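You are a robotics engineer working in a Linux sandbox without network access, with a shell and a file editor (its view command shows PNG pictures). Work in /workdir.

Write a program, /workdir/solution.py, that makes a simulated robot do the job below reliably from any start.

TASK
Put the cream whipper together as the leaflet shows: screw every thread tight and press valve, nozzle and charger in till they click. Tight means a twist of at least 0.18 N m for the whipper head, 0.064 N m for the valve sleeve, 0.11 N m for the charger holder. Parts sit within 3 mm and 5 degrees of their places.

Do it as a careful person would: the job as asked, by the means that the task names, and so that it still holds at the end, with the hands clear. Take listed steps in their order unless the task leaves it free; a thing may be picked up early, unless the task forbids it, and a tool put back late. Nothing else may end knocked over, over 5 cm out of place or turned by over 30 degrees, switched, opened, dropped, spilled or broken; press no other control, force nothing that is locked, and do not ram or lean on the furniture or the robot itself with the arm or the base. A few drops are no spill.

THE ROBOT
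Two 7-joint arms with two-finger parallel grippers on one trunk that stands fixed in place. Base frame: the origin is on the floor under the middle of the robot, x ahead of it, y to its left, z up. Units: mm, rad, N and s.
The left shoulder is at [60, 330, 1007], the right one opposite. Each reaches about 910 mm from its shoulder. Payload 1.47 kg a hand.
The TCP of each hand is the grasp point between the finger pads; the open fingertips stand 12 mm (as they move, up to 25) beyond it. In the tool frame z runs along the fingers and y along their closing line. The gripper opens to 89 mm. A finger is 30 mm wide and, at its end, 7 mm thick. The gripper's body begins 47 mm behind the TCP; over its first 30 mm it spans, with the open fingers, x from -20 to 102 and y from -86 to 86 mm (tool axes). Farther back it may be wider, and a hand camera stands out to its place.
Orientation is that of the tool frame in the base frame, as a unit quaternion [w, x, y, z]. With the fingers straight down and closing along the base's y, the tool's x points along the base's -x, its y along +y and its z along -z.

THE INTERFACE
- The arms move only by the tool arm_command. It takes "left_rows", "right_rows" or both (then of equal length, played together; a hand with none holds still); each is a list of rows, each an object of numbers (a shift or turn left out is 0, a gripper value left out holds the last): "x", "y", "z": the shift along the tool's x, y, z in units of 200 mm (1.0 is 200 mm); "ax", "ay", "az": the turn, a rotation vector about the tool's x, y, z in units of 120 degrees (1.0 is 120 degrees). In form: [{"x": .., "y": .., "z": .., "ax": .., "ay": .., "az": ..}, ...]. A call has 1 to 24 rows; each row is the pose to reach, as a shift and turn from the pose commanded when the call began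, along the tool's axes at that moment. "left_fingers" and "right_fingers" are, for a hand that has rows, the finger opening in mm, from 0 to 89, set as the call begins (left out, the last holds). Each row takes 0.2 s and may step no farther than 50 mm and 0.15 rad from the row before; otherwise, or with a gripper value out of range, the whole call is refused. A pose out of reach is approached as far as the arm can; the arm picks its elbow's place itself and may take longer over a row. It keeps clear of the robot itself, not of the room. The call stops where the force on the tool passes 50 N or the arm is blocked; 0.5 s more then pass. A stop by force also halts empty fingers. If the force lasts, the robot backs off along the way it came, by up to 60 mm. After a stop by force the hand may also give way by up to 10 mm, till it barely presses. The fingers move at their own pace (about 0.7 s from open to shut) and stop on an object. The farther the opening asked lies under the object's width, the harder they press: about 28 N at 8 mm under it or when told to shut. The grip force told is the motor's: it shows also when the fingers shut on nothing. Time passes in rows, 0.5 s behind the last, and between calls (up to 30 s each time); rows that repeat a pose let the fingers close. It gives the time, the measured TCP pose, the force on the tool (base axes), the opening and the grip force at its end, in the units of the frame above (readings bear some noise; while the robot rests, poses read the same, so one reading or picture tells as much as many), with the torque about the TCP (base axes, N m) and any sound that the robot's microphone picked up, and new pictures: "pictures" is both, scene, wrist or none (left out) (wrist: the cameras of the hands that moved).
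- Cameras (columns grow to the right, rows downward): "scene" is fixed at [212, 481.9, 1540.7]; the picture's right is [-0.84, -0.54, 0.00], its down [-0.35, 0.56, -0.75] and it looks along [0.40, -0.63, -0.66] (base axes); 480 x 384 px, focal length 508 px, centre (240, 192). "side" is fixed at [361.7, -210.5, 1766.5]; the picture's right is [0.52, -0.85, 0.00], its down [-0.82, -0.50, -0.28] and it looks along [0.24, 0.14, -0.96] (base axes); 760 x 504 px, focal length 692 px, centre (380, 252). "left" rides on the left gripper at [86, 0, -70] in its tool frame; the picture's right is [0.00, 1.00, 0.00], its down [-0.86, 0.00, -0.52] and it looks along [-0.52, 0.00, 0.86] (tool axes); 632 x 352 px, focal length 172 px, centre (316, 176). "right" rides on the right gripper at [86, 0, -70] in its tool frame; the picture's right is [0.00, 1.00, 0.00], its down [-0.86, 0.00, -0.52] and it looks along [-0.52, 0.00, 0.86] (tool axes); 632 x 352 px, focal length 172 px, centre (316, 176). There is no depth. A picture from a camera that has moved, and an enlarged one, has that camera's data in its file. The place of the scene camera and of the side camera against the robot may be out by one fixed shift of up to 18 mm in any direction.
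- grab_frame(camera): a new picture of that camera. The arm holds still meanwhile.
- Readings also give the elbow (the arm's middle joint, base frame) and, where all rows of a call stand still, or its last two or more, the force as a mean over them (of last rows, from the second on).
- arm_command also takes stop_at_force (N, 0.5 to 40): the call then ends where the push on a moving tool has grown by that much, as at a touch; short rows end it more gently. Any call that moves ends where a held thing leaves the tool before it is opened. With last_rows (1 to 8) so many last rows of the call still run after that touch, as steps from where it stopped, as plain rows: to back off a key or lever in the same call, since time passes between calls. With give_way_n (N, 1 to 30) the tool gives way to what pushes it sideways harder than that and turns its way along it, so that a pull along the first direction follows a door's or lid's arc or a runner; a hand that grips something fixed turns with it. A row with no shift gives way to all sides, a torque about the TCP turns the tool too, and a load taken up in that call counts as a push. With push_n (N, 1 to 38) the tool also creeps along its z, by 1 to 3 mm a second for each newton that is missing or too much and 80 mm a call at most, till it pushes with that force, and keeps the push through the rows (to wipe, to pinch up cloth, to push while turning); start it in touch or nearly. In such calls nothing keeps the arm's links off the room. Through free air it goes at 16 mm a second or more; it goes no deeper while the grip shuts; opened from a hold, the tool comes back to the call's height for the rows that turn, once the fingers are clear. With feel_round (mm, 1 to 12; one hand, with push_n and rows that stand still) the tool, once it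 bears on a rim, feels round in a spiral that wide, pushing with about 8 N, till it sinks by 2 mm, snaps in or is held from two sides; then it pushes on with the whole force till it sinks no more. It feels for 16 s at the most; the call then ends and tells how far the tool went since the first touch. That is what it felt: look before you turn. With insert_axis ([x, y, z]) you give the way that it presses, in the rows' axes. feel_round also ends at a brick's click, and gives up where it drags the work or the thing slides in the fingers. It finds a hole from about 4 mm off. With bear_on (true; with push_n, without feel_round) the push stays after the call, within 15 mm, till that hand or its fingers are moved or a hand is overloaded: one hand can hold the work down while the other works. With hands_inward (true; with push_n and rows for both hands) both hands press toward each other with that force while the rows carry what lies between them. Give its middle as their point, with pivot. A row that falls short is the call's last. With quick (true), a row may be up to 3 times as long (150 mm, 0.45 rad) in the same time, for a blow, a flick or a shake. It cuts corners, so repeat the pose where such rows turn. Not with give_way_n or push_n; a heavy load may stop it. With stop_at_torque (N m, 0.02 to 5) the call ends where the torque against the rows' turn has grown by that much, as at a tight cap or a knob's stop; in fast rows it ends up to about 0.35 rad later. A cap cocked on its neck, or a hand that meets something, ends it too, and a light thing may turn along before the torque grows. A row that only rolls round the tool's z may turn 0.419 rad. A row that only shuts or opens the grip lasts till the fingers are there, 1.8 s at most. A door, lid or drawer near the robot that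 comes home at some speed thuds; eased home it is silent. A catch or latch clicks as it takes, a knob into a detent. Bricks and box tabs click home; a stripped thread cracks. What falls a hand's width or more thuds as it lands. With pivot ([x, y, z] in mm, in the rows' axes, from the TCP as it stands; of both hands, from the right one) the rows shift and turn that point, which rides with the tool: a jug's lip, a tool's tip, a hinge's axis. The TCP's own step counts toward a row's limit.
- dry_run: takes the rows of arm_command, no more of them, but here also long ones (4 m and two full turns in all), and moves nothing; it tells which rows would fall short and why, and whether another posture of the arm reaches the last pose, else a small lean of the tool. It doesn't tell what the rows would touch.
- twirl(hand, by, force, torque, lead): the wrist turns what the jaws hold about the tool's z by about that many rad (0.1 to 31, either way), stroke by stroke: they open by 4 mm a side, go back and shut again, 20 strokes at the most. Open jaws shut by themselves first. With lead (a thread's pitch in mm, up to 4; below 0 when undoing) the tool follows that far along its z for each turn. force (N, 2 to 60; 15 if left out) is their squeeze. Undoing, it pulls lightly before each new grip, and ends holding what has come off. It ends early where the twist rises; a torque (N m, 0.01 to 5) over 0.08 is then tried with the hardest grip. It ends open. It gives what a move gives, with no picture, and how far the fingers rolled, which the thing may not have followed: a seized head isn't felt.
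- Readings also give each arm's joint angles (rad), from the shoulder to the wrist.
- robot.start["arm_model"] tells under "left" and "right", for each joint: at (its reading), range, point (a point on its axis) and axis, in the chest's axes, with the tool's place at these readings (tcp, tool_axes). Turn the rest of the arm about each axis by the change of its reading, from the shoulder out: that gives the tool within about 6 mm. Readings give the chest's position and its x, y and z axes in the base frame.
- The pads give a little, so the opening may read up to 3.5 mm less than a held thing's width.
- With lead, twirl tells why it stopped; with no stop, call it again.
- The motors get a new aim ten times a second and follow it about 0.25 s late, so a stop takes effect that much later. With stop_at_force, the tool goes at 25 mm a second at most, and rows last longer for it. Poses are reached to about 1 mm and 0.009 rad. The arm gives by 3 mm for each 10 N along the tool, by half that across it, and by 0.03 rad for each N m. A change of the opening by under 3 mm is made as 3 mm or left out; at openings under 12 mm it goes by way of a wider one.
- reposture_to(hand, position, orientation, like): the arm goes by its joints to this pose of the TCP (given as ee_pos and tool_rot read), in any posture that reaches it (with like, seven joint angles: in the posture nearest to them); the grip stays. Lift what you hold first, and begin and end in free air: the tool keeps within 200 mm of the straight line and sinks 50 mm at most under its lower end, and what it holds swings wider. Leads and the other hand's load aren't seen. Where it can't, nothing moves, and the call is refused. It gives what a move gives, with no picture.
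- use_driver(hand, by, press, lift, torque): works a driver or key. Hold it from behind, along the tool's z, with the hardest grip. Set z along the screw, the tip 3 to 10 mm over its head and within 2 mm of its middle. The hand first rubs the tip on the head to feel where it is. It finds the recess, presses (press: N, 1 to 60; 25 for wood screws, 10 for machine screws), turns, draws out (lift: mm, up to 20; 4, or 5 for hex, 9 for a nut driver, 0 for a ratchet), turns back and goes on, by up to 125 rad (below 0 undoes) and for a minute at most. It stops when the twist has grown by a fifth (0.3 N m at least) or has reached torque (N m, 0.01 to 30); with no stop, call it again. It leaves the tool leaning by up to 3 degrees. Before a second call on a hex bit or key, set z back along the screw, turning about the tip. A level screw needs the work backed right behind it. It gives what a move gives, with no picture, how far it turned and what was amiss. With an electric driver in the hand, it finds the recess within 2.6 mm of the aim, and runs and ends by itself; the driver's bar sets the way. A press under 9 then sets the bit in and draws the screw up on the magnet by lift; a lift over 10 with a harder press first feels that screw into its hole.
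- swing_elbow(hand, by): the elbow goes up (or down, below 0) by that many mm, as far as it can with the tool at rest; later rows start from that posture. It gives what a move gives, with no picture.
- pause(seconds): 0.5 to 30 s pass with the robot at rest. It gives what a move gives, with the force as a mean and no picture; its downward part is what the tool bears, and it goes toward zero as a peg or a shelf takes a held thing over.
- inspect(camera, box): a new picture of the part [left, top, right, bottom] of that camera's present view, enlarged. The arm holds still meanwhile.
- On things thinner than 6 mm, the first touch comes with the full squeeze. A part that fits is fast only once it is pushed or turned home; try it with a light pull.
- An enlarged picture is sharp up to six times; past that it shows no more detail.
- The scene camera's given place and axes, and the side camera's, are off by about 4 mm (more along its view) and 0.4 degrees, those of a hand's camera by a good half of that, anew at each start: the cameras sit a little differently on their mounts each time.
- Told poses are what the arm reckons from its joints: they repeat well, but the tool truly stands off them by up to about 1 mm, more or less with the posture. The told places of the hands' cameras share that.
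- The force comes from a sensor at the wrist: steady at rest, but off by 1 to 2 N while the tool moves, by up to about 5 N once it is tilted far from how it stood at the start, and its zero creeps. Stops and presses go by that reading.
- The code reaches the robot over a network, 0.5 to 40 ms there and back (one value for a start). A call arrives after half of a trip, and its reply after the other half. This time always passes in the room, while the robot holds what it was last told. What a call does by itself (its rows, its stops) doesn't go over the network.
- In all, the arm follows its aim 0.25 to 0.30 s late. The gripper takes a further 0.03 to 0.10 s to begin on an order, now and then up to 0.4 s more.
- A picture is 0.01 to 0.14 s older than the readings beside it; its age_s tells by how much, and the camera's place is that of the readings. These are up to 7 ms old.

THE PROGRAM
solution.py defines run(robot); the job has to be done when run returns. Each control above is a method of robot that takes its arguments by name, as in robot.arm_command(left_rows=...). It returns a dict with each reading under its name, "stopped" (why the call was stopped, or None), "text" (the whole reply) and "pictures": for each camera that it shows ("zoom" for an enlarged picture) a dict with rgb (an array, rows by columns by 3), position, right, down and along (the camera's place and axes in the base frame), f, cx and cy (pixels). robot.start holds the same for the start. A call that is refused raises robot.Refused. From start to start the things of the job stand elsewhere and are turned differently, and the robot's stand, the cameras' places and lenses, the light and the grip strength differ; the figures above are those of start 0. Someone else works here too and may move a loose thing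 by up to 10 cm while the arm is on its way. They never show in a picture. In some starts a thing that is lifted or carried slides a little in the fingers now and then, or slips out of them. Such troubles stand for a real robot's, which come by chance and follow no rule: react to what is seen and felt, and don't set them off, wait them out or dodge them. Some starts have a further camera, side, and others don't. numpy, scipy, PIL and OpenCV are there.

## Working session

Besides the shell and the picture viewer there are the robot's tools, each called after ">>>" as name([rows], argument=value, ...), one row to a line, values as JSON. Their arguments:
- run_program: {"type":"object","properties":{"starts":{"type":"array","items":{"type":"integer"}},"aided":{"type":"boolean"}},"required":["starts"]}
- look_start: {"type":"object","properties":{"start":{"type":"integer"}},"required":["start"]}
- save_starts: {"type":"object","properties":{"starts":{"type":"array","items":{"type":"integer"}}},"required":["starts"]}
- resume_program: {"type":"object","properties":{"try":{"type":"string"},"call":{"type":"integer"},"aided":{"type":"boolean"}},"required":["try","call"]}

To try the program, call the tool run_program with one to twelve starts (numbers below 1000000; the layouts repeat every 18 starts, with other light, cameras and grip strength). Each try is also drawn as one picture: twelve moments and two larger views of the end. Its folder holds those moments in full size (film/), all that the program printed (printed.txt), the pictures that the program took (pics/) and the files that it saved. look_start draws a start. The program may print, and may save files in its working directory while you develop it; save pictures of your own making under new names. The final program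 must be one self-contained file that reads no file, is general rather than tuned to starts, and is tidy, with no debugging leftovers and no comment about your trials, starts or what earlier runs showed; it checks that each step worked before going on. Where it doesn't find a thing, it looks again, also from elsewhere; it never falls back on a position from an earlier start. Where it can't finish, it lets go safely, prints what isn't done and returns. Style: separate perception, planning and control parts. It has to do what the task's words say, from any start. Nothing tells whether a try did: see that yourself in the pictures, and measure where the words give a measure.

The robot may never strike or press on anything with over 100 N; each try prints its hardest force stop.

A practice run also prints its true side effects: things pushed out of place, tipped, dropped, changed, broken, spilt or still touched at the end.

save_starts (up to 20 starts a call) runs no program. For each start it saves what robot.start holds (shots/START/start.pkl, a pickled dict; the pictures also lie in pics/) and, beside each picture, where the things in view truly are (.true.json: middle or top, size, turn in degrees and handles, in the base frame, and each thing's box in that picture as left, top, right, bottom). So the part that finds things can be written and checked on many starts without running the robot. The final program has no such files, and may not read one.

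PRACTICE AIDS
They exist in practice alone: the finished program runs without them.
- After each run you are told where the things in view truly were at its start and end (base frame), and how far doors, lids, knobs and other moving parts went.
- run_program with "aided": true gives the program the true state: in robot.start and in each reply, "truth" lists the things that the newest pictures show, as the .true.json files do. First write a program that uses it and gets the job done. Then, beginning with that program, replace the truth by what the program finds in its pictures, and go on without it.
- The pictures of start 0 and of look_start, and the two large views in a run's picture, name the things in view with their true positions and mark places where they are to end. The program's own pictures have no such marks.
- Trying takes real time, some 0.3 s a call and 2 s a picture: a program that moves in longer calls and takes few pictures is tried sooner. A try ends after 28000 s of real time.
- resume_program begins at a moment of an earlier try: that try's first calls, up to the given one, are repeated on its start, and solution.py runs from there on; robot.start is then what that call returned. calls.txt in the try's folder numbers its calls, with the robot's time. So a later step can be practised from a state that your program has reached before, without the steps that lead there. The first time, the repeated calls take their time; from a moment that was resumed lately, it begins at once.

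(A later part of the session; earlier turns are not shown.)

```bash
cd /workdir && ls && cat t0.py | head -80 && grep -n "def fitting_pose" -A70 src/f_plan.py
```

```text
__pycache__
base0.py
build.py
c0.py
c1.py
c2.py
c3.py
c4.py
c5.py
c6.py
c7.py
cal.pkl
collect1.py
dev.py
dry.py
e.py
e1.py
e2.py
e3.py
e4.py
e5.py
e6.py
ed.py
fin.py
final.py
fl.py
g.py
gs.py
hd.py
hd2.py
ih.py
ih2.py
ih3.py
ih4.py
ihs.py
k0.py
k1.py
k2.py
k3.py
lg.py
lw.py
mounts.pkl
mt.py
ng.py
nw.py
p0.py
p1.py
pics
q1.py
q2.py
rc.py
ref.pkl
resume_solution.py
runs
s1.py
s2.py
s3.py
s4.py
shim.py
shim_solution.py
shots
sl.py
sm.sh
solution.py
solution_v1.py
solution_v2.py
solution_v3.py
src
src_ctx10
src_ctx11
src_ctx13
src_ctx8
start0
sv.py
t0.py
t1.py
t10.py
t11.py
t5.py
t6.py
t7.py
t8.py
t9.py
t_104.py
t_seal.py
t_seal2.py
t_site.py
tb.py
tr.sh
unused.py
v.py
view
xp.py
xs.py
yw.py
from dev import *
from j_job import *
for r,n in(('064_start148',172),('064_start148',189),('064_start148',209),('059_start122',None),('056_start103',None),('056_start106',None),('056_start99',None)):
    if n is None:
        L=open(f'runs/{r}/log.txt').read(); i=L.index('head cannot be fitted'); n=int(re.findall(r'#(\d+) PICK right head',L[:i])[-1])
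    f=[f for f in rec(r)['fits'] if f[1]=='head' and f[3] and f[2][-1]<=n][-1]
    c=cell_at(r,n); c.note(HEAD,Pose(*f[3])); g=fitting_grasp(c,HEAD)
    if g is None: print(r,n,'no grasp'); continue
    load=load_of(HEAD,c.poses[HEAD],g); pl=c.planner(c.right,HEAD); held=load.held; upright=align(held.z,UP); wh=c.poses[BOTTLE]
    bearing = azimuth(upright[:, 1]) + np.pi / 2 + WHIPPER_YAW + 0.15 - azimuth(upright @ held.R[:, 0])
    print(r,n,wh.p,'bearing %.0f'%np.degrees(wrap(bearing)),'radial %.0f'%np.degrees(azimuth(wh.p-c.right.kinematics.shoulder)),held.p)
    for turned in np.radians([0.0, -12.0, 12.0, -25.0, 25.0, -40.0, 40.0]):
        R = rot_z(bearing + turned - np.pi / 2 - azimuth(upright[:, 1])) @ upright
        tool = Pose(wh(SEATS[HEAD].place.p) - R @ held.p, R); w=lookout(HEAD,tool)
        q=c.right.kinematics.inverse(tool)
        print('   %.0f r%d%d gw%.1f g%.1f q6 %.2f'%(np.degrees(turned),pl.reaches(tool,0.),pl.reaches(w,0.),pl.gap([w],load.width,load)[0],min(pl.gap([tool],load.width+e)[0] for e in(0,12.)),q[6] if q is not None else 9),end=';')
    print()
192:    def fitting_pose(self, load, whipper):
193-        """The tool's pose that holds its load at its seat, or None."""
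194-        part, held = load.part, load.held
195-        upright = align(held.z, UP)
196-        if part is HEAD:
197-            bearing = azimuth(upright[:, 1]) + np.pi / 2 + WHIPPER_YAW + 0.15 - azimuth(upright @ held.R[:, 0])
198-        else:
199-            bearing = azimuth(-whipper.R[:, 0]) if part in SLENDER else 0.7
200-        for turned in np.radians([0.0, -12.0, 12.0, -25.0, 25.0, -40.0, 40.0]):
201-            R = rot_z(bearing + turned - np.pi / 2 - azimuth(upright[:, 1])) @ upright
202-            tool = Pose(whipper(SEATS[part].place.p) - R @ held.p, R)
203-            lowest = tool.shifted((SEATS[part].entry if part is SEAL else 0.0) * UP)
204-            watch = lookout(part, tool)
205-            if (self.reaches(tool, 0.0) and self.reaches(watch, 0.0) and self.gap([watch], load.width, load)[0] > 10.0
206-                    and min(self.gap([lowest], load.width + extra)[0] for extra in (0.0, 12.0)) > 0.5):
207-                return tool
208-        return None
209-
210-    # ------------------------------------------------------------------------ looking
211-
212-    def viewpoint(self, target, size, aside, distances, shunned):
213-        """A pose from which the camera sees a thing of some size from above and somewhat aside, or None."""
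214-        radial = azimuth(target - self.kinematics.shoulder)
215-        tries = itertools.product(distances, (1.0, 0.5), (0.15, 0.5, -0.15), (0.3, 0.65, 0.0), (0.0, 0.9, -0.9))
216-        for distance, share, short, lean, twist in tries:
217-            ray = unit(UP + share * aside - short * heading(radial))
218-            R = tool_axes(radial + twist, lean)
219-            tool = Pose(target + distance * ray - R @ CAMERA_MOUNT.p, R)
220-            seen = (tool * CAMERA_MOUNT).local(target)
221-            sight = target + np.arange(size + 20.0, distance, 15.0)[:, None] * ray
222-            if (-0.7 < seen[1] / seen[2] < -0.05 and abs(seen[0] / seen[2]) < 0.9 and self.reaches(tool, 0.0)
223-                    and all(np.linalg.norm(tool.p - pose.p) > 70.0 for pose in shunned)
224-                    and clearance(sight, 12.0, self.obstacles) > 0
225-                    and all(self.gap([tool], opening)[0] > 15.0 for opening in (89.0, 45.0, 0.0))):
226-                return tool
227-        return None
228-
229-    # ------------------------------------------------------------------------ routes
230-
231-    def stance(self, tool, joints):
232-        """A pose as place, lean and bearing; the bearing counts on from where the wrist can turn."""
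233-        lean = turn_vector(align(-UP, tool.z))
234-        usual = azimuth(tool.p - self.kinematics.shoulder) - joints[6] * self.kinematics.signs[6]
235-        return np.r_[tool.p, lean, usual + wrap(azimuth(turn(-lean) @ tool.R[:, 0]) - usual)]
236-
237-    @staticmethod
238-    def leg(start, end, step):
239-        """The poses between two stances."""
240-        span = end - start
241-        count = int(np.ceil(max(np.linalg.norm(span[:3]) / step, (np.linalg.norm(span[3:6]) + abs(span[6])) / 0.14, 1)))
242-        stances = start + np.arange(1, count + 1)[:, None] / count * span
243-        return [Pose(s[:3], turn(s[3:6]) @ tool_axes(s[6])) for s in stances]
244-
245-    def waypoints(self, start, goal):
246-        """Stances through which a route may lead."""
247-        low, high = sorted((start[2], goal[2]))
248-        across = np.arange(min(start[1], goal[1]) - 110.0, max(start[1], goal[1]) + 130.0, 70.0)
249-        places = [start[:2], goal[:2], *itertools.product(self.room.front + np.arange(-40.0, 290.0, 40.0), across)]
250-        heights = np.unique(np.round([low, low + 28.0, low + 75.0, high + 20.0, max(high + 70.0, 1070.0)]))
251-        turns = np.unique(np.round([start[3:], goal[3:], np.r_[0, 0, 0, goal[6]], np.r_[0, 0, 0, start[6]]], 2), axis=0)
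252-        return np.array([np.r_[place, height, axes] for place in places for height in heights for axes in turns])
253-
254-    def route(self, tool, joints, goal, opening, load=None):
255-        """Legs, as pairs of stances, from a pose to a goal; a load is kept low and over the table. None if no way."""
256-        final = self.kinematics.inverse(goal)
257-        if final is None or self.gap([goal], opening, load)[0] < -2.0:
258-            return None
259-        nodes = np.array([self.stance(tool, joints), self.stance(goal, final)])
260-        ends, end_margins = nodes[:, :3], np.minimum(self.gap([tool, goal], opening, load) - 0.7, 9.0)
261-
262-        def are_clear(poses):
```

```bash
cd /workdir && sed -n 1,191p src/f_plan.py
```

```text
from e_kinematics import *
# ---8<---
# ============================================================================ planning: grasps, routes and places

Grip = namedtuple('Grip', 'frame width offsets depths cost')
Grasp = namedtuple('Grasp', 'tool opening width cost')
Load = namedtuple('Load', 'part held width')
GripZone = namedtuple('GripZone', 'height radius depths fitting_offsets other_offsets')
GRIP_ZONES = {
    BOTTLE: GripZone(135.0, 21.0, (16.0, 12.0), (0.0,), ()),
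    SEAL: GripZone(7.0, 21.0, (3.5, 2.0), (0.0,), (-6.0, 6.0)),
    HEAD: GripZone(28.0, 28.0, (20.0, 15.0, 11.0), (0.0,), (-6.0, 6.0)),
    VALVE: GripZone(16.0, 6.8, (5.3, 4.2, 3.2), (-11.5, -13.0), (0.0, -6.0, 6.0, 12.0)),
    SLEEVE: GripZone(14.0, 11.0, (9.0, 7.0, 5.0, 3.5), (-11.5, -15.0), (0.0, -6.0, 7.0, 14.0)),
    NOZZLE: GripZone(9.0, 9.0, (7.3, 5.5, 3.8), (-9.0, -12.0), (0.0, -5.0, 6.0, 12.0)),
    CHARGER: GripZone(36.0, 9.0, (7.3, 5.5, 3.8), (0.0, 6.0, -7.0, -14.0), (14.0, 21.0, -21.0)),
    HOLDER: GripZone(37.0, 13.4, (11.0, 8.0, 5.5, 3.8), (-8.0, 0.0, 7.0, -16.0, -23.0), (16.0, 24.0))}
SIDE_GRIP = np.array([[0.0, 0.0, -1.0], [0.0, 1.0, 0.0], [1.0, 0.0, 0.0]])
APPROACH = 45.0
WHIPPER_YAW = np.radians(-95.0)


def load_of(part, pose, grasp):
    """How a part will sit in the hand once the fingers have centred it and squared it."""
    held = grasp.tool.inverse() * pose
    by_its_ends = abs(held.z[1]) > 0.7
    anchor = part.middle if by_its_ends else GRIP_ZONES[part].height * UP
    held = held.turned(align(held.z, held.z * ([0, 1, 0] if by_its_ends else [1, 0, 1])), held(anchor))
    return Load(part, held.shifted([0.0, -held(anchor)[1], 0.0]), grasp.width)


def lift_of(part):
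    return 14.0 if part is BOTTLE else 24.0


def lookout(part, tool):
    """Above and behind the pose that fits a part: the camera sees both the part and its seat."""
    behind = 90.0 * tool.z if part in SLENDER else 60.0 * tool.R[:, 0]
    return tool.shifted((SEATS[part].entry + 16.0) * UP - behind * [1, 1, 0])


class Planner:
    """Plans for one arm among obstacles."""

    def __init__(self, kinematics, room, obstacles):
        self.kinematics, self.room = kinematics, room
        self.obstacles = [(room, Pose([0, 0, 0]))] + list(obstacles)

    def gap(self, tools, opening, load=None, also=()):
        """The room around the hand and its load at each of several poses."""
        hand = gripper(opening)
        points, margins = hand.skin, hand.margins
        if load:
            skin = load.held(load.part.skin[::3])
            points, margins = np.vstack([points, skin]), np.r_[margins, np.zeros(len(skin))]
        return clearance(np.array([tool(points) for tool in tools]), margins, self.obstacles + list(also))

    def posture(self, tool, slack=6.0):
        """Joint angles that reach a pose with the arm clear of things, or None."""
        joints = self.kinematics.inverse(tool, slack)
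        if joints is None:
            return None
        _, elbow, wrist, end = self.kinematics.links(joints)
        line = np.vstack([np.linspace(elbow, wrist, 8), np.linspace((elbow + wrist) / 2, end, 5)])
        return joints if clearance(line, LINK_RADIUS, self.obstacles) > 5.0 else None

    def reaches(self, tool, back=APPROACH, slack=6.0):
        """Whether the arm reaches a pose straight from some way behind it, with some slack before it is stretched."""
        near = self.posture(tool, slack)
        far = self.posture(tool * Pose([0, 0, -back]), slack) if back and near is not None else near
        return far is not None and np.abs(near - far).max() < 0.6 and abs(near[6]) < 2.85 and near[5] > 0

    # ------------------------------------------------------------------------ grasps

    @staticmethod
    def side_grips(part, pose, purpose):
        """Grips whose closing line crosses the part's axis."""
        zone, for_fitting = GRIP_ZONES[part], purpose == 'fit'
        offsets = zone.fitting_offsets if for_fitting else sorted(zone.fitting_offsets + zone.other_offsets, key=abs)
        spins = np.arange(0.0, 2 * np.pi, np.radians(7.5)) + azimuth(UP @ pose.R)
        pitches = np.arange(-180.0, 180.0, 7.5)
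        if for_fitting:
            pitches = np.array([0, -5, 5, -10, 10, -15, 15, -22] if part in SLENDER else [-90, -97, -83, -105, -75, -68])
        if part not in SLENDER:
            spins, pitches = spins[::2], pitches[np.abs(pitches + 90) < (25 if part is BOTTLE else 46)]
        pitches = np.radians(pitches)
        axes = pose.R @ np.array([rot_z(spin) for spin in spins]) @ SIDE_GRIP
        axes = axes[:, None] @ np.array([rot_y(pitch) for pitch in pitches])
        lean, slope = np.arccos(np.clip(-axes[..., 2, 2], -1, 1)), np.abs(np.arcsin(np.clip(axes[..., 2, 1], -1, 1)))
        skew = np.abs(wrap(2 * pitches + (0.0 if part in SLENDER else np.pi))) / 2
        awkward = on_end(part, pose) or purpose == 'free'
        steepest, depths = (54, zone.depths + (1.0, -1.5)) if awkward else (36, zone.depths)
        good = (lean < np.radians(steepest)) & (slope < np.radians(23))
        return [Grip(Pose(pose(zone.height * UP), R), 2 * zone.radius, offsets, depths, cost)
                for R, cost in zip(axes[good], (2.0 * lean + 4.0 * slope + 2.0 * skew)[good])]

    @staticmethod
    def righting_grips(part, pose, purpose):
        """Slanting grips of an overturned part, by which it can be turned toward upright; to free it, any across it."""
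        grips, leans = [], np.outer([70, 60, 50, 42] + [30, 15, 0] * (purpose == 'free'), [1, -1]).ravel()
        for closing, lean in itertools.product(pose(circle(1.0, 0.25)) - pose.p, np.radians(leans)):
            along = turn(lean * closing) @ unit(closing[2] * closing - UP)
            frame = Pose(pose(part.middle), np.stack([np.cross(closing, along), closing, along], 1))
            if abs(closing[2]) < 0.3 and (purpose == 'free' or -along @ pose.z > pose.z[2]):
                cost = 2.0 * angle_between(-along, pose.z) + 4.0 * abs(closing[2])
                grips.append(Grip(frame, 2 * part.radius, (0.0, 7.0, -7.0, 12.0, -12.0), (10.0, 5.0, 2.5, 1.0), cost))
        return grips

    @staticmethod
    def pinch_grips(part, pose, step):
        """Grips of a lying part between its ends or, with the closing line turned in steps, between two corners."""
        grips, skin, normal = [], pose(part.surface(1.5)), unit(UP - pose.z[2] * pose.z)
        for skew, lean in itertools.product(np.arange(0.0, 360.0, step), (0, 12, -12, 20, -20, 28, -28, 36, -36)):
            closing = turn(np.radians(skew) * normal) @ pose.z
            along = turn(np.radians(lean) * closing) @ unit(closing[2] * closing - UP)
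            R, reach = np.stack([np.cross(closing, along), closing, along], 1), skin @ closing
            a, b = (skin[np.abs(reach - end) < 0.3].mean(axis=0) for end in (reach.min(), reach.max()))
            aside, width, deeper = np.abs((b - a) @ R)
            offsets = [offset for offset in (0.0, -6.0, 6.0, -10.0, 10.0, -12.5, 12.5) if abs(offset) + aside / 2 < 13.0]
            if offsets and aside < 0.6 * width:
                depths = deeper / 2 + np.array([part.radius - 2.5, 3.0, 1.0])
                cost = 1.0 + 2.0 * np.radians(abs(lean)) + 4.0 * aside / width
                grips.append(Grip(Pose((a + b) / 2, R), width, offsets, depths, cost))
        return grips

    def is_open(self, grasp, part, pose, spare):
        """Whether the open hand gets to a grasp with room to spare on both sides of the fingers."""
        path = [grasp.tool * Pose([0, 0, -back]) for back in (0.0, 15.0, APPROACH)]
        return (self.gap(path, grasp.opening + 2 * spare).min() > 1.0
                and self.gap(path, grasp.opening, also=[(part, pose)]).min() > 1.0
                and self.gap([grasp.tool.shifted(lift_of(part) * UP)], grasp.width)[0] > 1.0)

    def grasps(self, part, pose, purpose, failed=()):
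        """Grasps of a part that are free and within reach, the best first; those like failed ones come later.

        The purpose is to 'fit' the part, to 'move' it or, with any hold that may do, to 'free' it from a corner.
        """
        grips, options = self.side_grips(part, pose, purpose), []
        if part in SLENDER and purpose != 'fit' and abs(pose.z[2]) < 0.4:
            grips += self.pinch_grips(part, pose, 15.0 if purpose == 'free' else 180.0)
        if overturned(part, pose):
            grips = [] if purpose == 'fit' else self.righting_grips(part, pose, purpose)
        for frame, width, offsets, depths, cost in grips:
            if self.reaches(frame * Pose([-offsets[0], 0.0, -18.0])):
                cost += 0.1 * abs(wrap(azimuth(frame.R[:, 0]) - azimuth(frame.p - self.kinematics.shoulder)))
                for (i, offset), (j, depth) in itertools.product(enumerate(offsets), enumerate(depths)):
                    tool = frame * Pose([-offset, 0.0, depth - finger_tip(width)])
                    doubt = sum(np.linalg.norm(tool.p - old.p) < 5.0 and np.trace(tool.R.T @ old.R) > 2.97
                                for old in failed)
                    mark = cost + 0.25 * i + 0.35 * j + 1.5 * ramp(depth, 3.0, -1.5) + doubt
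                    options += [(Grasp(tool, width + 2 * gap, width, mark + extra), spare)
                                for gap, spare, extra in ((6.5, 2.0, 0.0), (4.0, 1.5, 0.3), (2.5, 0.3, 1.0))]
        done = set()
        for grasp, spare in sorted(options, key=lambda option: option[0].cost):
            if grasp.tool in done or self.gap([grasp.tool], grasp.width)[0] < 1.0:
                done.add(grasp.tool)
            elif self.is_open(grasp, part, pose, spare) and self.reaches(grasp.tool):
                done.add(grasp.tool)
                yield grasp

    def takes_easily(self, part, rest):
        """Whether a part resting there could be taken for fitting from straight above, with room to spare."""
        zone = GRIP_ZONES[part]
        bearings = [azimuth(rest.z)] if part in SLENDER else azimuth(rest.R[:, 1]) + np.array([0.0, np.pi])
        for R in map(tool_axes, bearings):
            back = [zone.fitting_offsets[0], 0.0, finger_tip(2 * zone.radius) - zone.depths[-1]]
            tool = Pose(rest(zone.height * UP) - R @ back, R)
            path = [tool * Pose([0, 0, -lift]) for lift in (8.0, APPROACH + 25.0)]
            if self.reaches(tool, APPROACH + 25.0, 25.0) and self.gap(path, 2 * zone.radius + 22.0).min() > 8.0:
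                return True
        return False

    def release(self, load, rest, worst=10.0):
        """The gentlest way to lay a load down in a resting pose, or None; its cost is about how far the load falls.

        A load that sits too far askew in the fingers is set on its edge, to settle by itself.
        """
        exact, opening, skin = rest * load.held.inverse(), min(load.width + 12.0, 89.0), load.part.skin
        if load.part in SLENDER:
            exact = exact.turned(turn(rest.z * np.arctan2(np.cross(UP, exact.z) @ rest.z, -exact.z[2])), rest.p)
        lean = turn_vector(align(exact.z, -UP))
        for limit, penalty in ((1.25 if load.part is HEAD else 0.8, 0.0), (0.4, 11.0), (0.0, 11.0)):
            tool = exact.turned(turn(max(np.linalg.norm(lean) - limit, 0.0) * unit(lean)), rest(load.part.middle))
            tool = tool.shifted((rest(skin)[:, 2].min() - (tool * load.held)(skin)[:, 2].min()) * UP)
            heights = [height for height in (0.7, 3.0, 6.0, 10.0, 14.0, 19.0) if height + penalty <= worst]
            for height in heights if heights and self.reaches(tool) else ():
                raised = tool.shifted(height * UP)
                if min(self.gap([raised], width)[0] for width in (load.width, opening + 4.0)) > 1.2:
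                    return Grasp(raised, opening, load.width, height + penalty)
        return None
```

```bash
cd /workdir && cat src/i_*.py; ls src; wc -l src/*.py
```

```text
from h_cell import *
# ---8<---
# ============================================================================ planning: laying the parts out

Relay = namedtuple('Relay', 'part arm purpose grasp rest')
FAIR_COST = 1.8


def is_on_whipper(cell, part):
    """Whether the part whose turn it is stands on its seat."""
    return part is cell.loose()[0] and cell.is_on_seat(part, cell.poses[part])


def is_placed(cell):
    """Whether the bottle stands where the whipper is to be built; once begun, it stays where it is."""
    return len(cell.fitted) > 1 or np.linalg.norm(cell.poses[BOTTLE].p - cell.site.place) < SITE_TOLERANCE


def crowds_site(cell, part):
    return clearance(cell.poses[part](part.skin), 0.0, crowding(cell.site)) < 8.0


def fitting_planner(cell, part, *without):
    """The right arm's planner, and the whipper's pose, for the time when a part's turn has come."""
    whipper = cell.poses[BOTTLE] if cell.steadying or HEAD in cell.fitted else Pose(cell.site.place, rot_z(WHIPPER_YAW))
    if HEAD not in cell.fitted:
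        whipper = Pose(whipper.p, rot_z(WHIPPER_YAW))
    built = [(earlier, whipper * SEATS[earlier].place) for earlier in PARTS[:PARTS.index(part)]]
    left = cell.left.body() if cell.steadying else cell.site.body
    obstacles = cell.obstacles(part, *cell.fitted, *without) + built + left
    return Planner(cell.right.kinematics, cell.room, obstacles), whipper


def fitting_grasp(cell, part):
    """The best grasp by which the right hand can take a part and fit it when its turn has come, or None."""
    planner, whipper = fitting_planner(cell, part, *PARTS[:PARTS.index(part)])
    pose = cell.poses[part]
    grasps = itertools.islice(planner.grasps(part, pose, 'fit', cell.failed_grasps[part]), 8)
    return next((grasp for grasp in grasps if planner.fitting_pose(load_of(part, pose, grasp), whipper)), None)


def staging_place(cell, arm, load, near, worst=10.0):
    """Where an arm can lay its load for the right hand to take; failing that, where the right hand can fetch it."""
    part, planner = load.part, cell.planner(arm, load.part)
    obstacles = cell.obstacles(part) + crowding(cell.site)
    for taker in (fitting_planner(cell, part)[0], cell.planner(cell.right, part)):
        for rest in resting_places(part, near, cell.room, cell.board, obstacles):
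            fresh = all(np.linalg.norm(rest(part.middle) - place) > 15.0 for place in cell.used_places[part])
            if fresh and planner.release(load, rest, worst) and taker.takes_easily(part, rest):
                return rest
    return None


def plan_relay(cell, part, arms, purpose='move'):
    """The best way to lay a part somewhere handier, or None."""
    pose, plans, worst = cell.poses[part], [], 25.0 if purpose == 'free' else 10.0
    for arm in arms:
        grasps = cell.planner(arm, part).grasps(part, pose, purpose, cell.failed_grasps[part])
        for grasp in itertools.islice(grasps, 3):
            rest = staging_place(cell, arm, load_of(part, pose, grasp), pose(part.middle), worst)
            if rest:
                plans.append(Relay(part, arm, purpose, grasp, rest))
                break
        if plans and plans[0].grasp.cost < 1.0:
            break
    return min(plans, key=lambda plan: plan.grasp.cost, default=None)


def hindering(cell, part, arms):
    """The few neighbours without which a part could be got at."""
    pose = cell.poses[part]
    gaps = {other: clearance(pose(part.skin), 0.0, [(other, cell.poses[other])])
            for other in cell.loose() if other is not part and not is_on_whipper(cell, other)}
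    near = sorted((other for other in gaps if gaps[other] < 24.0), key=gaps.get)
    for count, arm in itertools.product(range(1, len(near) + 1), arms):
        if next(cell.planner(arm, part, *near[:count]).grasps(part, pose, 'move'), None):
            return near[:count][::-1]
    return []


def next_relay(cell, parts, arms):
    """The relay that is due so that the parts can be fitted, if any, and the parts that can't be got at."""
    stuck = []
    for part in parts:
        grasp = None if crowds_site(cell, part) and not cell.steadying else fitting_grasp(cell, part)
        if grasp is None or grasp.cost > FAIR_COST:
            plan = plan_relay(cell, part, arms)
            if plan and (grasp is None or plan.grasp.cost + 1.0 < grasp.cost):
                return plan, []
            stuck += [part] if grasp is None else []
    plans = (plan_relay(cell, other, arms) for part in stuck for other in hindering(cell, part, arms))
    return next(filter(None, plans), None), stuck


# ============================================================================ control: picking and placing

def squeeze(part):
    """The opening to ask for to hold a part, even if it turns in the fingers: the soft seal has to be squashed."""
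    return 23.5 if part is SEAL else 2 * GRIP_ZONES[part].radius - 10.0


def pick(cell, arm, part, grasp, views):
    """Take a part, after a last look from just before it, and lift it a little."""
    cell.failed_grasps[part].append(grasp.tool)
    arm.spread(grasp.opening)
    cell.travel(arm, grasp.tool * Pose([0, 0, -APPROACH]))
    before = cell.poses[part]
    confirm(cell, arm, part, views)
    pose, anchor = cell.poses[part], GRIP_ZONES[part].height * UP
    swing = rot_z(turn_vector(pose.R @ before.R.T)[2])
    tool = grasp.tool.turned(swing, before(anchor)).shifted((pose(anchor) - before(anchor)) * [1, 1, 0])
    arm.go(tool * Pose([0, 0, 8.0 - APPROACH]))
    if arm.touch(tool, 5.0, 3.0) > 2.0:
        cell.doubt_neighbours(part)
        raise Setback(f'the fingers met something on their way to the {part.name}')
    arm.grip(squeeze(part))
    if not arm.has_hold() or arm.opening > grasp.width + 3.5:
        arm.grip(grasp.opening)
        cell.doubt(part)
        raise Setback(f'the fingers did not close on the {part.name}')
    cell.failed_grasps[part].pop()
    cell.empty_places[part].clear()
    cell.attempts[part] = 0
    cell.fast.discard(part)
    arm.load = load_of(part, cell.poses.pop(part), grasp._replace(tool=arm.pose))
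    arm.go(arm.aim.shifted(lift_of(part) * UP), 8.0)


def let_go(cell, arm, opening):
    """Open the fingers and draw the hand back."""
    part, pose = arm.load.part, arm.pose * arm.load.held
    arm.load = None
    cell.note(part, pose)
    arm.grip(opening)
    arm.go(arm.aim * Pose([0, 0, -APPROACH]), 12.0)


def put_down(cell, arm, rest):
    part = arm.load.part
    cell.used_places[part].append(rest(part.middle))
    cell.examined.discard(part)
    release = cell.planner(arm).release(arm.load, rest, np.inf)
    if release is None:
        raise Setback(f'the {part.name} cannot be laid down there')
    cell.travel(arm, release.tool.shifted(lift_of(part) * UP))
    arm.touch(release.tool, 3.0, 2.0)
    let_go(cell, arm, release.opening)
    cell.note(part, rest)


def put_away(cell, arm):
    """Set the bottle upright at its site, or lay any other load where it is handy."""
    part, pose = arm.load.part, arm.pose * arm.load.held
    if part is BOTTLE:
        rests = (Pose(cell.site.place, rot_z(yaw) @ align(pose.z, UP) @ pose.R) for yaw in sorted(wrap(TURNS), key=abs))
        rest = next((rest for rest in rests if cell.planner(arm).release(arm.load, rest)), None)
    else:
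        rest = staging_place(cell, arm, arm.load, pose.p) or staging_place(cell, arm, arm.load, pose.p, np.inf)
    if rest is None:
        raise Setback(f'there is no place to lay the {part.name} down')
    put_down(cell, arm, rest)


def relay(cell, plan):
    part, arm = plan.part, plan.arm
    views = examine(cell, part, arm)
    plan = plan_relay(cell, part, [arm], plan.purpose)
    if plan:
        pick(cell, arm, part, plan.grasp, views)
        put_down(cell, arm, plan.rest)


def move_bottle(cell):
    arm, views = cell.right, examine(cell, BOTTLE, cell.right)
    grasp = next(cell.planner(arm, BOTTLE).grasps(BOTTLE, cell.poses[BOTTLE], 'move', cell.failed_grasps[BOTTLE]), None)
    if grasp is None:
        raise Setback('the bottle cannot be grasped')
    pick(cell, arm, BOTTLE, grasp, views)
    put_away(cell, arm)


def steady_bottle(cell):
    """Close the left hand round the bottle, while the right hand's camera watches that it stays where it is."""
    left, right = cell.left, cell.right
    sight_whipper(cell, examine(cell, BOTTLE, right))
    if not is_placed(cell):
        return
    place = cell.poses[BOTTLE].p
    site = site_at(place, Planner(left.kinematics, cell.room, cell.obstacles(*cell.fitted)))
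    watch = site and Planner(right.kinematics, cell.room, cell.obstacles() + site.body).viewpoint(
        place + 90.0 * UP, 70.0, heading(-np.pi / 2), (260.0, 320.0, 400.0), right.missed_goals)
    if not watch:
        cell.examined.clear()
        raise Setback('the left hand cannot get at the bottle')
    cell.travel(right, watch)
    left.spread(85.0)
    path = hold_path(site.hold)
    left.reposture(path[0])
    cell.site, cell.steadying = site, True
    try:
        left.go(path[1])
        left.go(path[2])
        view = right.look(place + 70.0 * UP, 400.0)
        if sight_whipper(cell, [view]) < 0.2 or np.linalg.norm(cell.poses[BOTTLE].p - place) > 3.0:
            raise Setback('the bottle has moved')
        if left.touch(site.hold, 3.0, 4.0) > 4.0:
            raise Setback('the left hand met something on its way to the bottle')
        left.grip(45.0)
        if abs(left.opening - 2 * BOTTLE.radius) > 4.0:
            raise Setback('the left hand did not close on the bottle')
    except Setback:
        cell.unsteady()
        raise


def shift_whipper(cell, part):
    """Carry the whipper a little way off with the left hand, from a part that lies too close to it to be grasped."""
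    steady_bottle(cell)
    if not cell.steadying:
        return
    left, planner = cell.left, Planner(cell.left.kinematics, cell.room, cell.obstacles(*cell.fitted))
    try:
        cell.park(cell.right)
        site = site_away_from(cell.poses[part](part.middle), cell.site, planner)
        if site is None:
            cell.doubt(part)
            raise Setback(f'the whipper cannot be moved away from the {part.name}')
        shift = site.place - cell.site.place
        left.go(left.aim.shifted(7.0 * UP), 2.0)
        left.move(site.hold.shifted(7.0 * UP), 4.0)
        left.touch(Pose(np.r_[left.aim.p[:2], site.hold.p[2] - 1.0], site.hold.R), 4.0, 1.5)
        cell.site = site
        cell.note(BOTTLE, cell.poses[BOTTLE].shifted(shift))
    finally:
        cell.unsteady()
    cell.examined.discard(part)
    examine(cell, BOTTLE)


def lay_out(cell):
    """One step toward having the bottle at its site in the left hand, and every part where the right hand gets it."""
    lying = [part for part in cell.loose() if not is_on_whipper(cell, part)]
    if cell.site is None:
        left = Planner(cell.left.kinematics, cell.room, [(BOARD, cell.board)])
        cell.site = choose_site(left, [(part, cell.poses[part]) for part in lying])
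        if cell.site is None:
            raise Setback('there is no place at which to build the whipper')
    placed, arms = is_placed(cell), [cell.right, cell.left]
    plan, stuck = next_relay(cell, [part for part in lying if placed or crowds_site(cell, part)], arms)
    cornered = placed and not plan and lying and lying[0] in stuck
    if cornered:
        plan = plan_relay(cell, lying[0], arms, 'free')
    if plan:
        relay(cell, plan)
    elif not placed:
        move_bottle(cell)
    elif cornered and clearance(cell.poses[lying[0]](lying[0].skin), 0.0, [(BOTTLE, cell.poses[BOTTLE])]) < 28.0:
        shift_whipper(cell, lying[0])
    elif cornered:
        cell.doubt(lying[0])
        raise Setback(f'the {lying[0].name} cannot be grasped')
    else:
        steady_bottle(cell)
__pycache__
a_geometry.py
b_shapes.py
c_fit.py
d_find.py
e_kinematics.py
f_plan.py
g_arm.py
h_cell.py
i_handle.py
j_job.py
   100 src/a_geometry.py
   233 src/b_shapes.py
   193 src/c_fit.py
   272 src/d_find.py
   160 src/e_kinematics.py
   395 src/f_plan.py
   168 src/g_arm.py
   362 src/h_cell.py
   263 src/i_handle.py
   350 src/j_job.py
  2496 total
```

```bash
cd /workdir && cat src/j_job.py
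```

```text
from i_handle import *
# ---8<---
# ============================================================================ control: fitting

# tight is the twist asked for, step the turn between two measurings of it, tips the fingertips' height on the part,
# lift what frees them between strokes.
Thread = namedtuple('Thread', 'pitch tight step tips lift')
THREADS = {HEAD: Thread(3.0, 0.18, 0.035, 8.0, 12.0), SLEEVE: Thread(1.5, 0.064, 0.06, 16.0, 0.0),
           HOLDER: Thread(2.0, 0.11, 0.06, 66.5, 0.0)}
THREAD_TURNS = 3.0
# For the parts that click: the fingertips' height for a pinch from above, and the lean in degrees that calls for one.
Click = namedtuple('Click', 'tips lean')
CLICKS = {VALVE: Click(13.0, 5.0), NOZZLE: Click(3.0, 3.2), CHARGER: Click(40.0, 5.0)}


def put_on(cell):
    """Set the right hand's load on its seat, and press it in if it is one that clicks."""
    arm, part = cell.right, cell.right.load.part
    for _ in range(3):
        cell.travel(arm, lookout(part, plan_fitting(cell)))
        view = arm.look(cell.seat(part).p, 200.0)
        sight_whipper(cell, [view], [(part, arm.pose * arm.load.held)], yaw_slack=0.002)
        sight_load(cell, arm)
        tool = plan_fitting(cell)
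        above = tool.shifted((SEATS[part].entry + 7.0) * UP)
        arm.go(above, 12.0)
        if lower(cell, tool):
            let_go(cell, arm, arm.load.width + 12.0)
            cell.note(part, Pose(cell.seat(part).p + slack_of(part) * UP, cell.poses[part].R))
            return
        arm.go(Pose(np.r_[arm.aim.p[:2], above.p[2] + 9.0], arm.aim.R), 5.0)
    raise Setback(f'the {part.name} did not go onto its seat')


def plan_fitting(cell):
    tool = cell.planner(cell.right).fitting_pose(cell.right.load, cell.poses[BOTTLE])
    if tool is None:
        raise Setback(f'the {cell.right.load.part.name} cannot be fitted as it is held')
    return tool


def slack_of(part):
    """How far above its seat a part rests before it is screwed down."""
    return THREAD_TURNS * THREADS[part].pitch if part in THREADS else 0.0


def lower(cell, tool):
    """Bring the load down by feel, toward the tool's pose for its seat; tells whether it went in."""
    arm, part = cell.right, cell.right.load.part
    entry, heard = SEATS[part].entry, len(arm.sounds)

    def height():
        return arm.pose.p[2] - tool.p[2]

    def push(force, **options):
        arm.follow([arm.aim], push_n=force, insert_axis=(-UP @ arm.aim.R).tolist(), **options)

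    arm.touch(tool.shifted((slack_of(part) - 2.0) * UP), 3.0, 1.5)
    if part is SEAL:
        return height() < entry + 1.5
    if part in THREADS:
        if height() > slack_of(part) + 2.5:
            push(6.0, feel_round=3.0)
            arm.touch(Pose(np.r_[arm.aim.p[:2], tool.p[2] + slack_of(part) - 2.0], arm.aim.R), 3.0, 1.5)
        return height() < slack_of(part) + 4.5
    if not note_snap(cell, part, heard):
        push(13.0, feel_round=3.0)
    return note_snap(cell, part, heard) or -7.0 < height() < entry - 4.0


def note_snap(cell, part, since):
    """Whether a part is fast, which it is once it has been heard to click."""
    if 'snap' in cell.right.sounds[since:]:
        cell.fast.add(part)
    return part in cell.fast


def straddling(cell, direction, tolerance, wish):
    """The right hand's bearing with the fingers to both sides of a direction and the wrist wound back about as wished."""
    radial = azimuth(cell.poses[BOTTLE].p - cell.right.kinematics.shoulder)
    bearings = radial + np.linspace(-2.6, 2.6, 105)
    return min(bearings[np.abs(np.sin(bearings - direction)) <= tolerance], key=lambda b: abs(b - radial - wish))


def free_opening(part):
    """The opening at which the fingers can go round a part on the whipper."""
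    return 89.0 if part is HEAD else 2 * part.radius + 12.0


def hover(cell, part, bearing, opening=None):
    """Bring the right hand, pointing down, over a part that stands on its seat."""
    cell.right.spread(free_opening(part) if opening is None else opening)
    cell.travel(cell.right, Pose(cell.poses[part](part.length * UP) + 52.0 * UP, tool_axes(bearing)))


def press(cell, part):
    """Push a part that stands on its seat home from above, with the fingertips."""
    arm, pose, opening = cell.right, cell.poses[part], 30.0 if part is SEAL else 0.0
    hover(cell, part, straddling(cell, azimuth(pose.z) + np.pi / 2, 0.1 if part is SEAL else 1.0, 0.0), opening)
    home, heard = Pose(cell.seat(part).p + (part.length + finger_tip(opening)) * UP, arm.aim.R), len(arm.sounds)
    arm.touch(Pose(np.r_[arm.aim.p[:2], home.p[2] - 2.0], home.R), 3.0, 2.0)
    inward = (home.p - arm.aim.p) * [1, 1, 0] * (part is SEAL)
    arm.follow([arm.aim.shifted(share * inward) for share in ramp(np.arange(12), 3, 9)],
               push_n=6.0 if part is SEAL else 18.0)
    note_snap(cell, part, heard)
    arm.go(arm.aim.shifted(30.0 * UP), 10.0)


def rolled(tool, angle, pitch=0.0):
    return tool * Pose([0, 0, pitch * angle / (2 * np.pi)], rot_z(angle))


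def roll(cell, angle, step):
    arm = cell.right
    angles = np.linspace(0.0, angle, int(abs(angle) / step) + 2)[1:]
    arm.expect_free(arm.play([rolled(arm.aim, so_far) for so_far in angles]))


@contextlib.contextmanager
def holding(cell, part, tips, bearing, lift, slant=UP):
    """Grip a part on the whipper from above, with the fingertips at some height over its seat; then let go and rise.

    Gives the tool's pose that would hold the part upright.
    """
    arm, width, seat = cell.right, 2 * GRIP_ZONES[part].radius, cell.seat(part).p
    upright = Pose(seat + (tips + finger_tip(width)) * UP, tool_axes(bearing))
    roll(cell, cell.planner(arm).stance(arm.aim, arm.joints)[6] - bearing, 0.4)
    if arm.touch(upright.turned(align(UP, slant), seat), 5.0, 4.0) > 2.0:
        raise Setback(f'the fingers met something on their way round the {part.name}')
    try:
        arm.grip(width - 10.0)
        if abs(arm.opening - width) > 3.5:
            raise Setback(f'the fingers did not close on the {part.name}')
        yield upright
    finally:
        arm.grip(free_opening(part))
    arm.go(arm.aim.shifted(lift * UP))


def screw(cell, part):
    """Turn a part down its thread from above, stroke by stroke, until it is tight."""
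    arm, thread, pose = cell.right, THREADS[part], cell.poses[part]
    slack, turned = np.clip(pose.p[2] - cell.seat(part).p[2], 0.0, slack_of(part)), 0.0

    def wound_back():
        return straddling(cell, azimuth(pose.R[:, 1]) - turned, 0.5 if part is HEAD else 1.0, 2.6)

    hover(cell, part, wound_back())
    zero = arm.twist()
    while turned < 2 * np.pi * (THREAD_TURNS + 1.5):
        height = max(slack - thread.pitch * turned / (2 * np.pi), 0.75 * thread.pitch)
        with holding(cell, part, height + thread.tips, wound_back(), thread.lift):
            start = arm.joints[6]
            seated = run_down(arm, thread)
            tight = seated and part is not HOLDER and tighten(arm, thread, zero)
            turned += max(arm.joints[6] - start, 0.3)
        if seated and part is HOLDER:
            # The nozzle leaves room for a deep grip only while the fingers stand to both sides of it.
            with holding(cell, part, 52.0, straddling(cell, azimuth(cell.seat(part).R[:, 0]) + 0.3, 0.05, 0.5), 17.0):
                tight = tighten(arm, thread, zero)
        cell.note(part, Pose(pose.p - min(slack, thread.pitch * turned / (2 * np.pi)) * UP, rot_z(-turned) @ pose.R))
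        if tight:
            cell.fast.add(part)
            arm.go(arm.aim.shifted(35.0 * UP))
            return
    raise Setback(f'the {part.name} did not come tight')


def run_down(arm, thread):
    """Turn as far as the wrist goes; tells whether the twist rose on the way."""
    angles = np.arange(0.2, min(2.1 - arm.joints[6], 4.85), 0.2)
    reply = arm.follow([rolled(arm.aim, angle, thread.pitch) for angle in angles],
                       stop_at_torque=float(np.clip(0.8 * thread.tight, 0.08, 0.12)))
    if reply['stopped'] and 'torque' not in reply['stopped']:
        arm.expect_free(reply)
    return bool(reply['stopped'])


def tighten(arm, thread, zero):
    """Turn on in small steps, measuring the twist; tells whether it is well over what is asked."""
    twists = [0.0]
    while len(twists) < 0.7 / thread.step and max(twists) < 1.4 * thread.tight + 0.04:
        arm.follow([rolled(arm.aim, thread.step)])
        twists.append(arm.twist() - zero)
    return max(twists) > 1.15 * thread.tight + 0.02


def swivel(cell, angle):
    """Turn the whole whipper clockwise by its head, in the loosened left hand."""
    pose = cell.poses[HEAD]
    bearing = straddling(cell, azimuth(pose.R[:, 1]), 0.2, angle / 2)
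    hover(cell, HEAD, bearing)
    with holding(cell, HEAD, THREADS[HEAD].tips + 2.0, bearing, 45.0):
        try:
            cell.left.grip(70.0)
            roll(cell, angle, 0.1)
        finally:
            cell.left.grip(45.0)
    cell.note(HEAD, Pose(pose.p, rot_z(-angle) @ pose.R))


def is_hemmed_in(cell, part):
    """Whether a part has a tall neighbour on the other boss."""
    return part is CHARGER or CHARGER in cell.fitted


def square(cell, part):
    """Set a leaning part upright by pinching it from above, and push it home in that grip."""
    arm, pose, heard = cell.right, cell.poses[part], len(cell.right.sounds)
    along = azimuth(cell.seat(part).R[:, 0]) if is_hemmed_in(cell, part) else azimuth(pose.z) + np.pi / 2
    bearing = straddling(cell, along, 0.1, 0.0)
    slant = unit(UP + pose.z @ heading(bearing) * heading(bearing))
    rise = 0.0 if part in cell.fast else np.clip(pose.p[2] - cell.seat(part).p[2], 0.0, SEATS[part].entry)
    hover(cell, part, bearing)
    with holding(cell, part, rise + CLICKS[part].tips, bearing, 55.0, slant) as upright:
        arm.go(upright, 2.0)
        arm.follow([arm.aim] * 12, push_n=13.0)
    note_snap(cell, part, heard)


# ============================================================================ the job

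# A picture that shows too little to fit a model to is met like any other setback.
TROUBLES = (Setback, ValueError, LookupError, cv2.error)


def is_home(cell, part):
    rise = (cell.poses[part](part.middle) - cell.seat(part)(part.middle))[2]
    return rise < 2.0 if part is SEAL else rise < 3.0 and part in cell.fast


def fit_next(cell):
    """One step toward having the leaflet's next part fitted, while the left hand steadies the bottle."""
    part, arm = cell.loose()[0], cell.right
    views = examine(cell, part, arm)
    if np.linalg.norm(cell.poses[part].p - cell.seat(part).p) < 30.0:
        sight_whipper(cell, views, [(part, cell.poses[part])])
    if is_on_whipper(cell, part) and (is_home(cell, part) or cell.attempts[part] < 5):
        fasten(cell, part)
        return
    plan, stuck = next_relay(cell, [part], [arm])
    if plan:
        relay(cell, plan)
    elif stuck:
        cell.unsteady()
    else:
        pick(cell, arm, part, fitting_grasp(cell, part), views)
        put_on(cell)


def fasten(cell, part):
    """One step toward having a part, just seen on its seat, fast and straight."""
    cell.attempts[part] += 1
    pose, home = cell.poses[part], is_home(cell, part)
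    askew, lean = wrap(azimuth(pose.R[:, 0]) - WHIPPER_YAW), np.degrees(angle_between(pose.z, UP))
    leaning = part in CLICKS and lean > CLICKS[part].lean and not (home and part is VALVE)
    if leaning and cell.attempts[part] < 4:
        square(cell, part)
    elif not home:
        pinched = part in CLICKS and (is_hemmed_in(cell, part) or cell.attempts[part] % 2 == 0)
        (screw if part in THREADS else square if pinched else press)(cell, part)
    elif part is HEAD and abs(askew) > np.radians(28.0) and cell.attempts[part] < 5:
        swivel(cell, askew)
    else:
        cell.fitted.append(part)
        yaw = azimuth(cell.poses[part if part is HEAD else BOTTLE].R[:, 0])
        cell.note(BOTTLE, Pose(cell.poses[BOTTLE].p, rot_z(yaw)))
        print(f'The {part.name} is fitted.')
        if part is HOLDER:
            # The work beside the nozzle may have knocked it askew, so it is checked once more.
            cell.fitted.remove(NOZZLE)
            cell.attempts[NOZZLE] = 0


def get_clear(cell, arm):
    """Draw a hand away from whatever it is close to."""
    planner = cell.planner(arm)
    if planner.gap([arm.aim], arm.opening, arm.load)[0] < 9.0:
        ways = [[arm.aim.shifted(share * 50.0 * unit(way)) for share in (0.1, 0.3, 0.6, 1.0)]
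                for way in (-arm.aim.z, UP, UP - arm.aim.z)]
        arm.go(max(ways, key=lambda way: np.minimum(planner.gap(way, arm.opening, arm.load), 9.0).sum())[-1], 8.0)


def recover(cell):
    """After a setback: end with empty hands in free air, and a guess at where a lost part has gone."""
    for arm in ([cell.right] if cell.steadying else [cell.right, cell.left]) if cell.room else []:
        if arm.load and not arm.has_hold():
            part, pose = arm.load.part, arm.pose * arm.load.held
            arm.load = None
            cell.note(part, pose.shifted((TABLE - pose(part.skin)[:, 2].min()) * UP))
            if part is not BOTTLE and np.linalg.norm((pose.p - cell.seat(part).p)[:2]) < 12.0:
                cell.note(part, Pose(cell.seat(part).p + slack_of(part) * UP, pose.R))
            cell.examined.discard(part)
        get_clear(cell, arm)
        if not arm.load and abs(arm.joints[2]) > 1.0:
            arm.move(Pose(np.r_[arm.aim.p[:2], 1120.0], arm.aim.R))
            arm.reposture(PARKS[arm.side])
        if arm.load:
            put_away(cell, arm)


def search(cell):
    """Look for what is missing; the part whose turn it is may have stayed on its seat."""
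    part = cell.loose()[0]
    if cell.site and BOTTLE in cell.poses and part not in cell.poses:
        cell.note(part, cell.seat(part).shifted(slack_of(part) * UP))
        with contextlib.suppress(Setback):
            examine(cell, part)
            return
    survey(cell)


def advance(cell):
    waiting = cell.loose()[1:] if cell.steadying else cell.loose()
    unseen = [part for part in waiting if part not in cell.examined]
    if len(cell.poses) < len(PARTS):
        search(cell)
    elif unseen:
        examine(cell, min(unseen, key=lambda part: cell.poses[part].p[1]))
    elif cell.steadying:
        fit_next(cell)
    else:
        lay_out(cell)


def finish(cell):
    """Leave the work with the hands empty and clear."""
    for step in (lambda: recover(cell), cell.unsteady, lambda: cell.park(cell.right), lambda: cell.park(cell.left)):
        try:
            step()
        except TROUBLES as reason:
            print(f'While drawing back: {reason}.')


def run(robot):
    cell, shaken = Cell(robot), False
    for _ in range(150):
        if not cell.loose() or cell.setbacks > 20:
            break
        try:
            if shaken:
                recover(cell)
            shaken = False
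            advance(cell)
        except TROUBLES as reason:
            print(f'Setback: {reason}.')
            cell.setbacks, shaken = cell.setbacks + 1, True
    finish(cell)
    undone = ', '.join(part.name for part in cell.loose())
    print(f'Not fitted: {undone}.' if undone else 'The whipper is together.')
```

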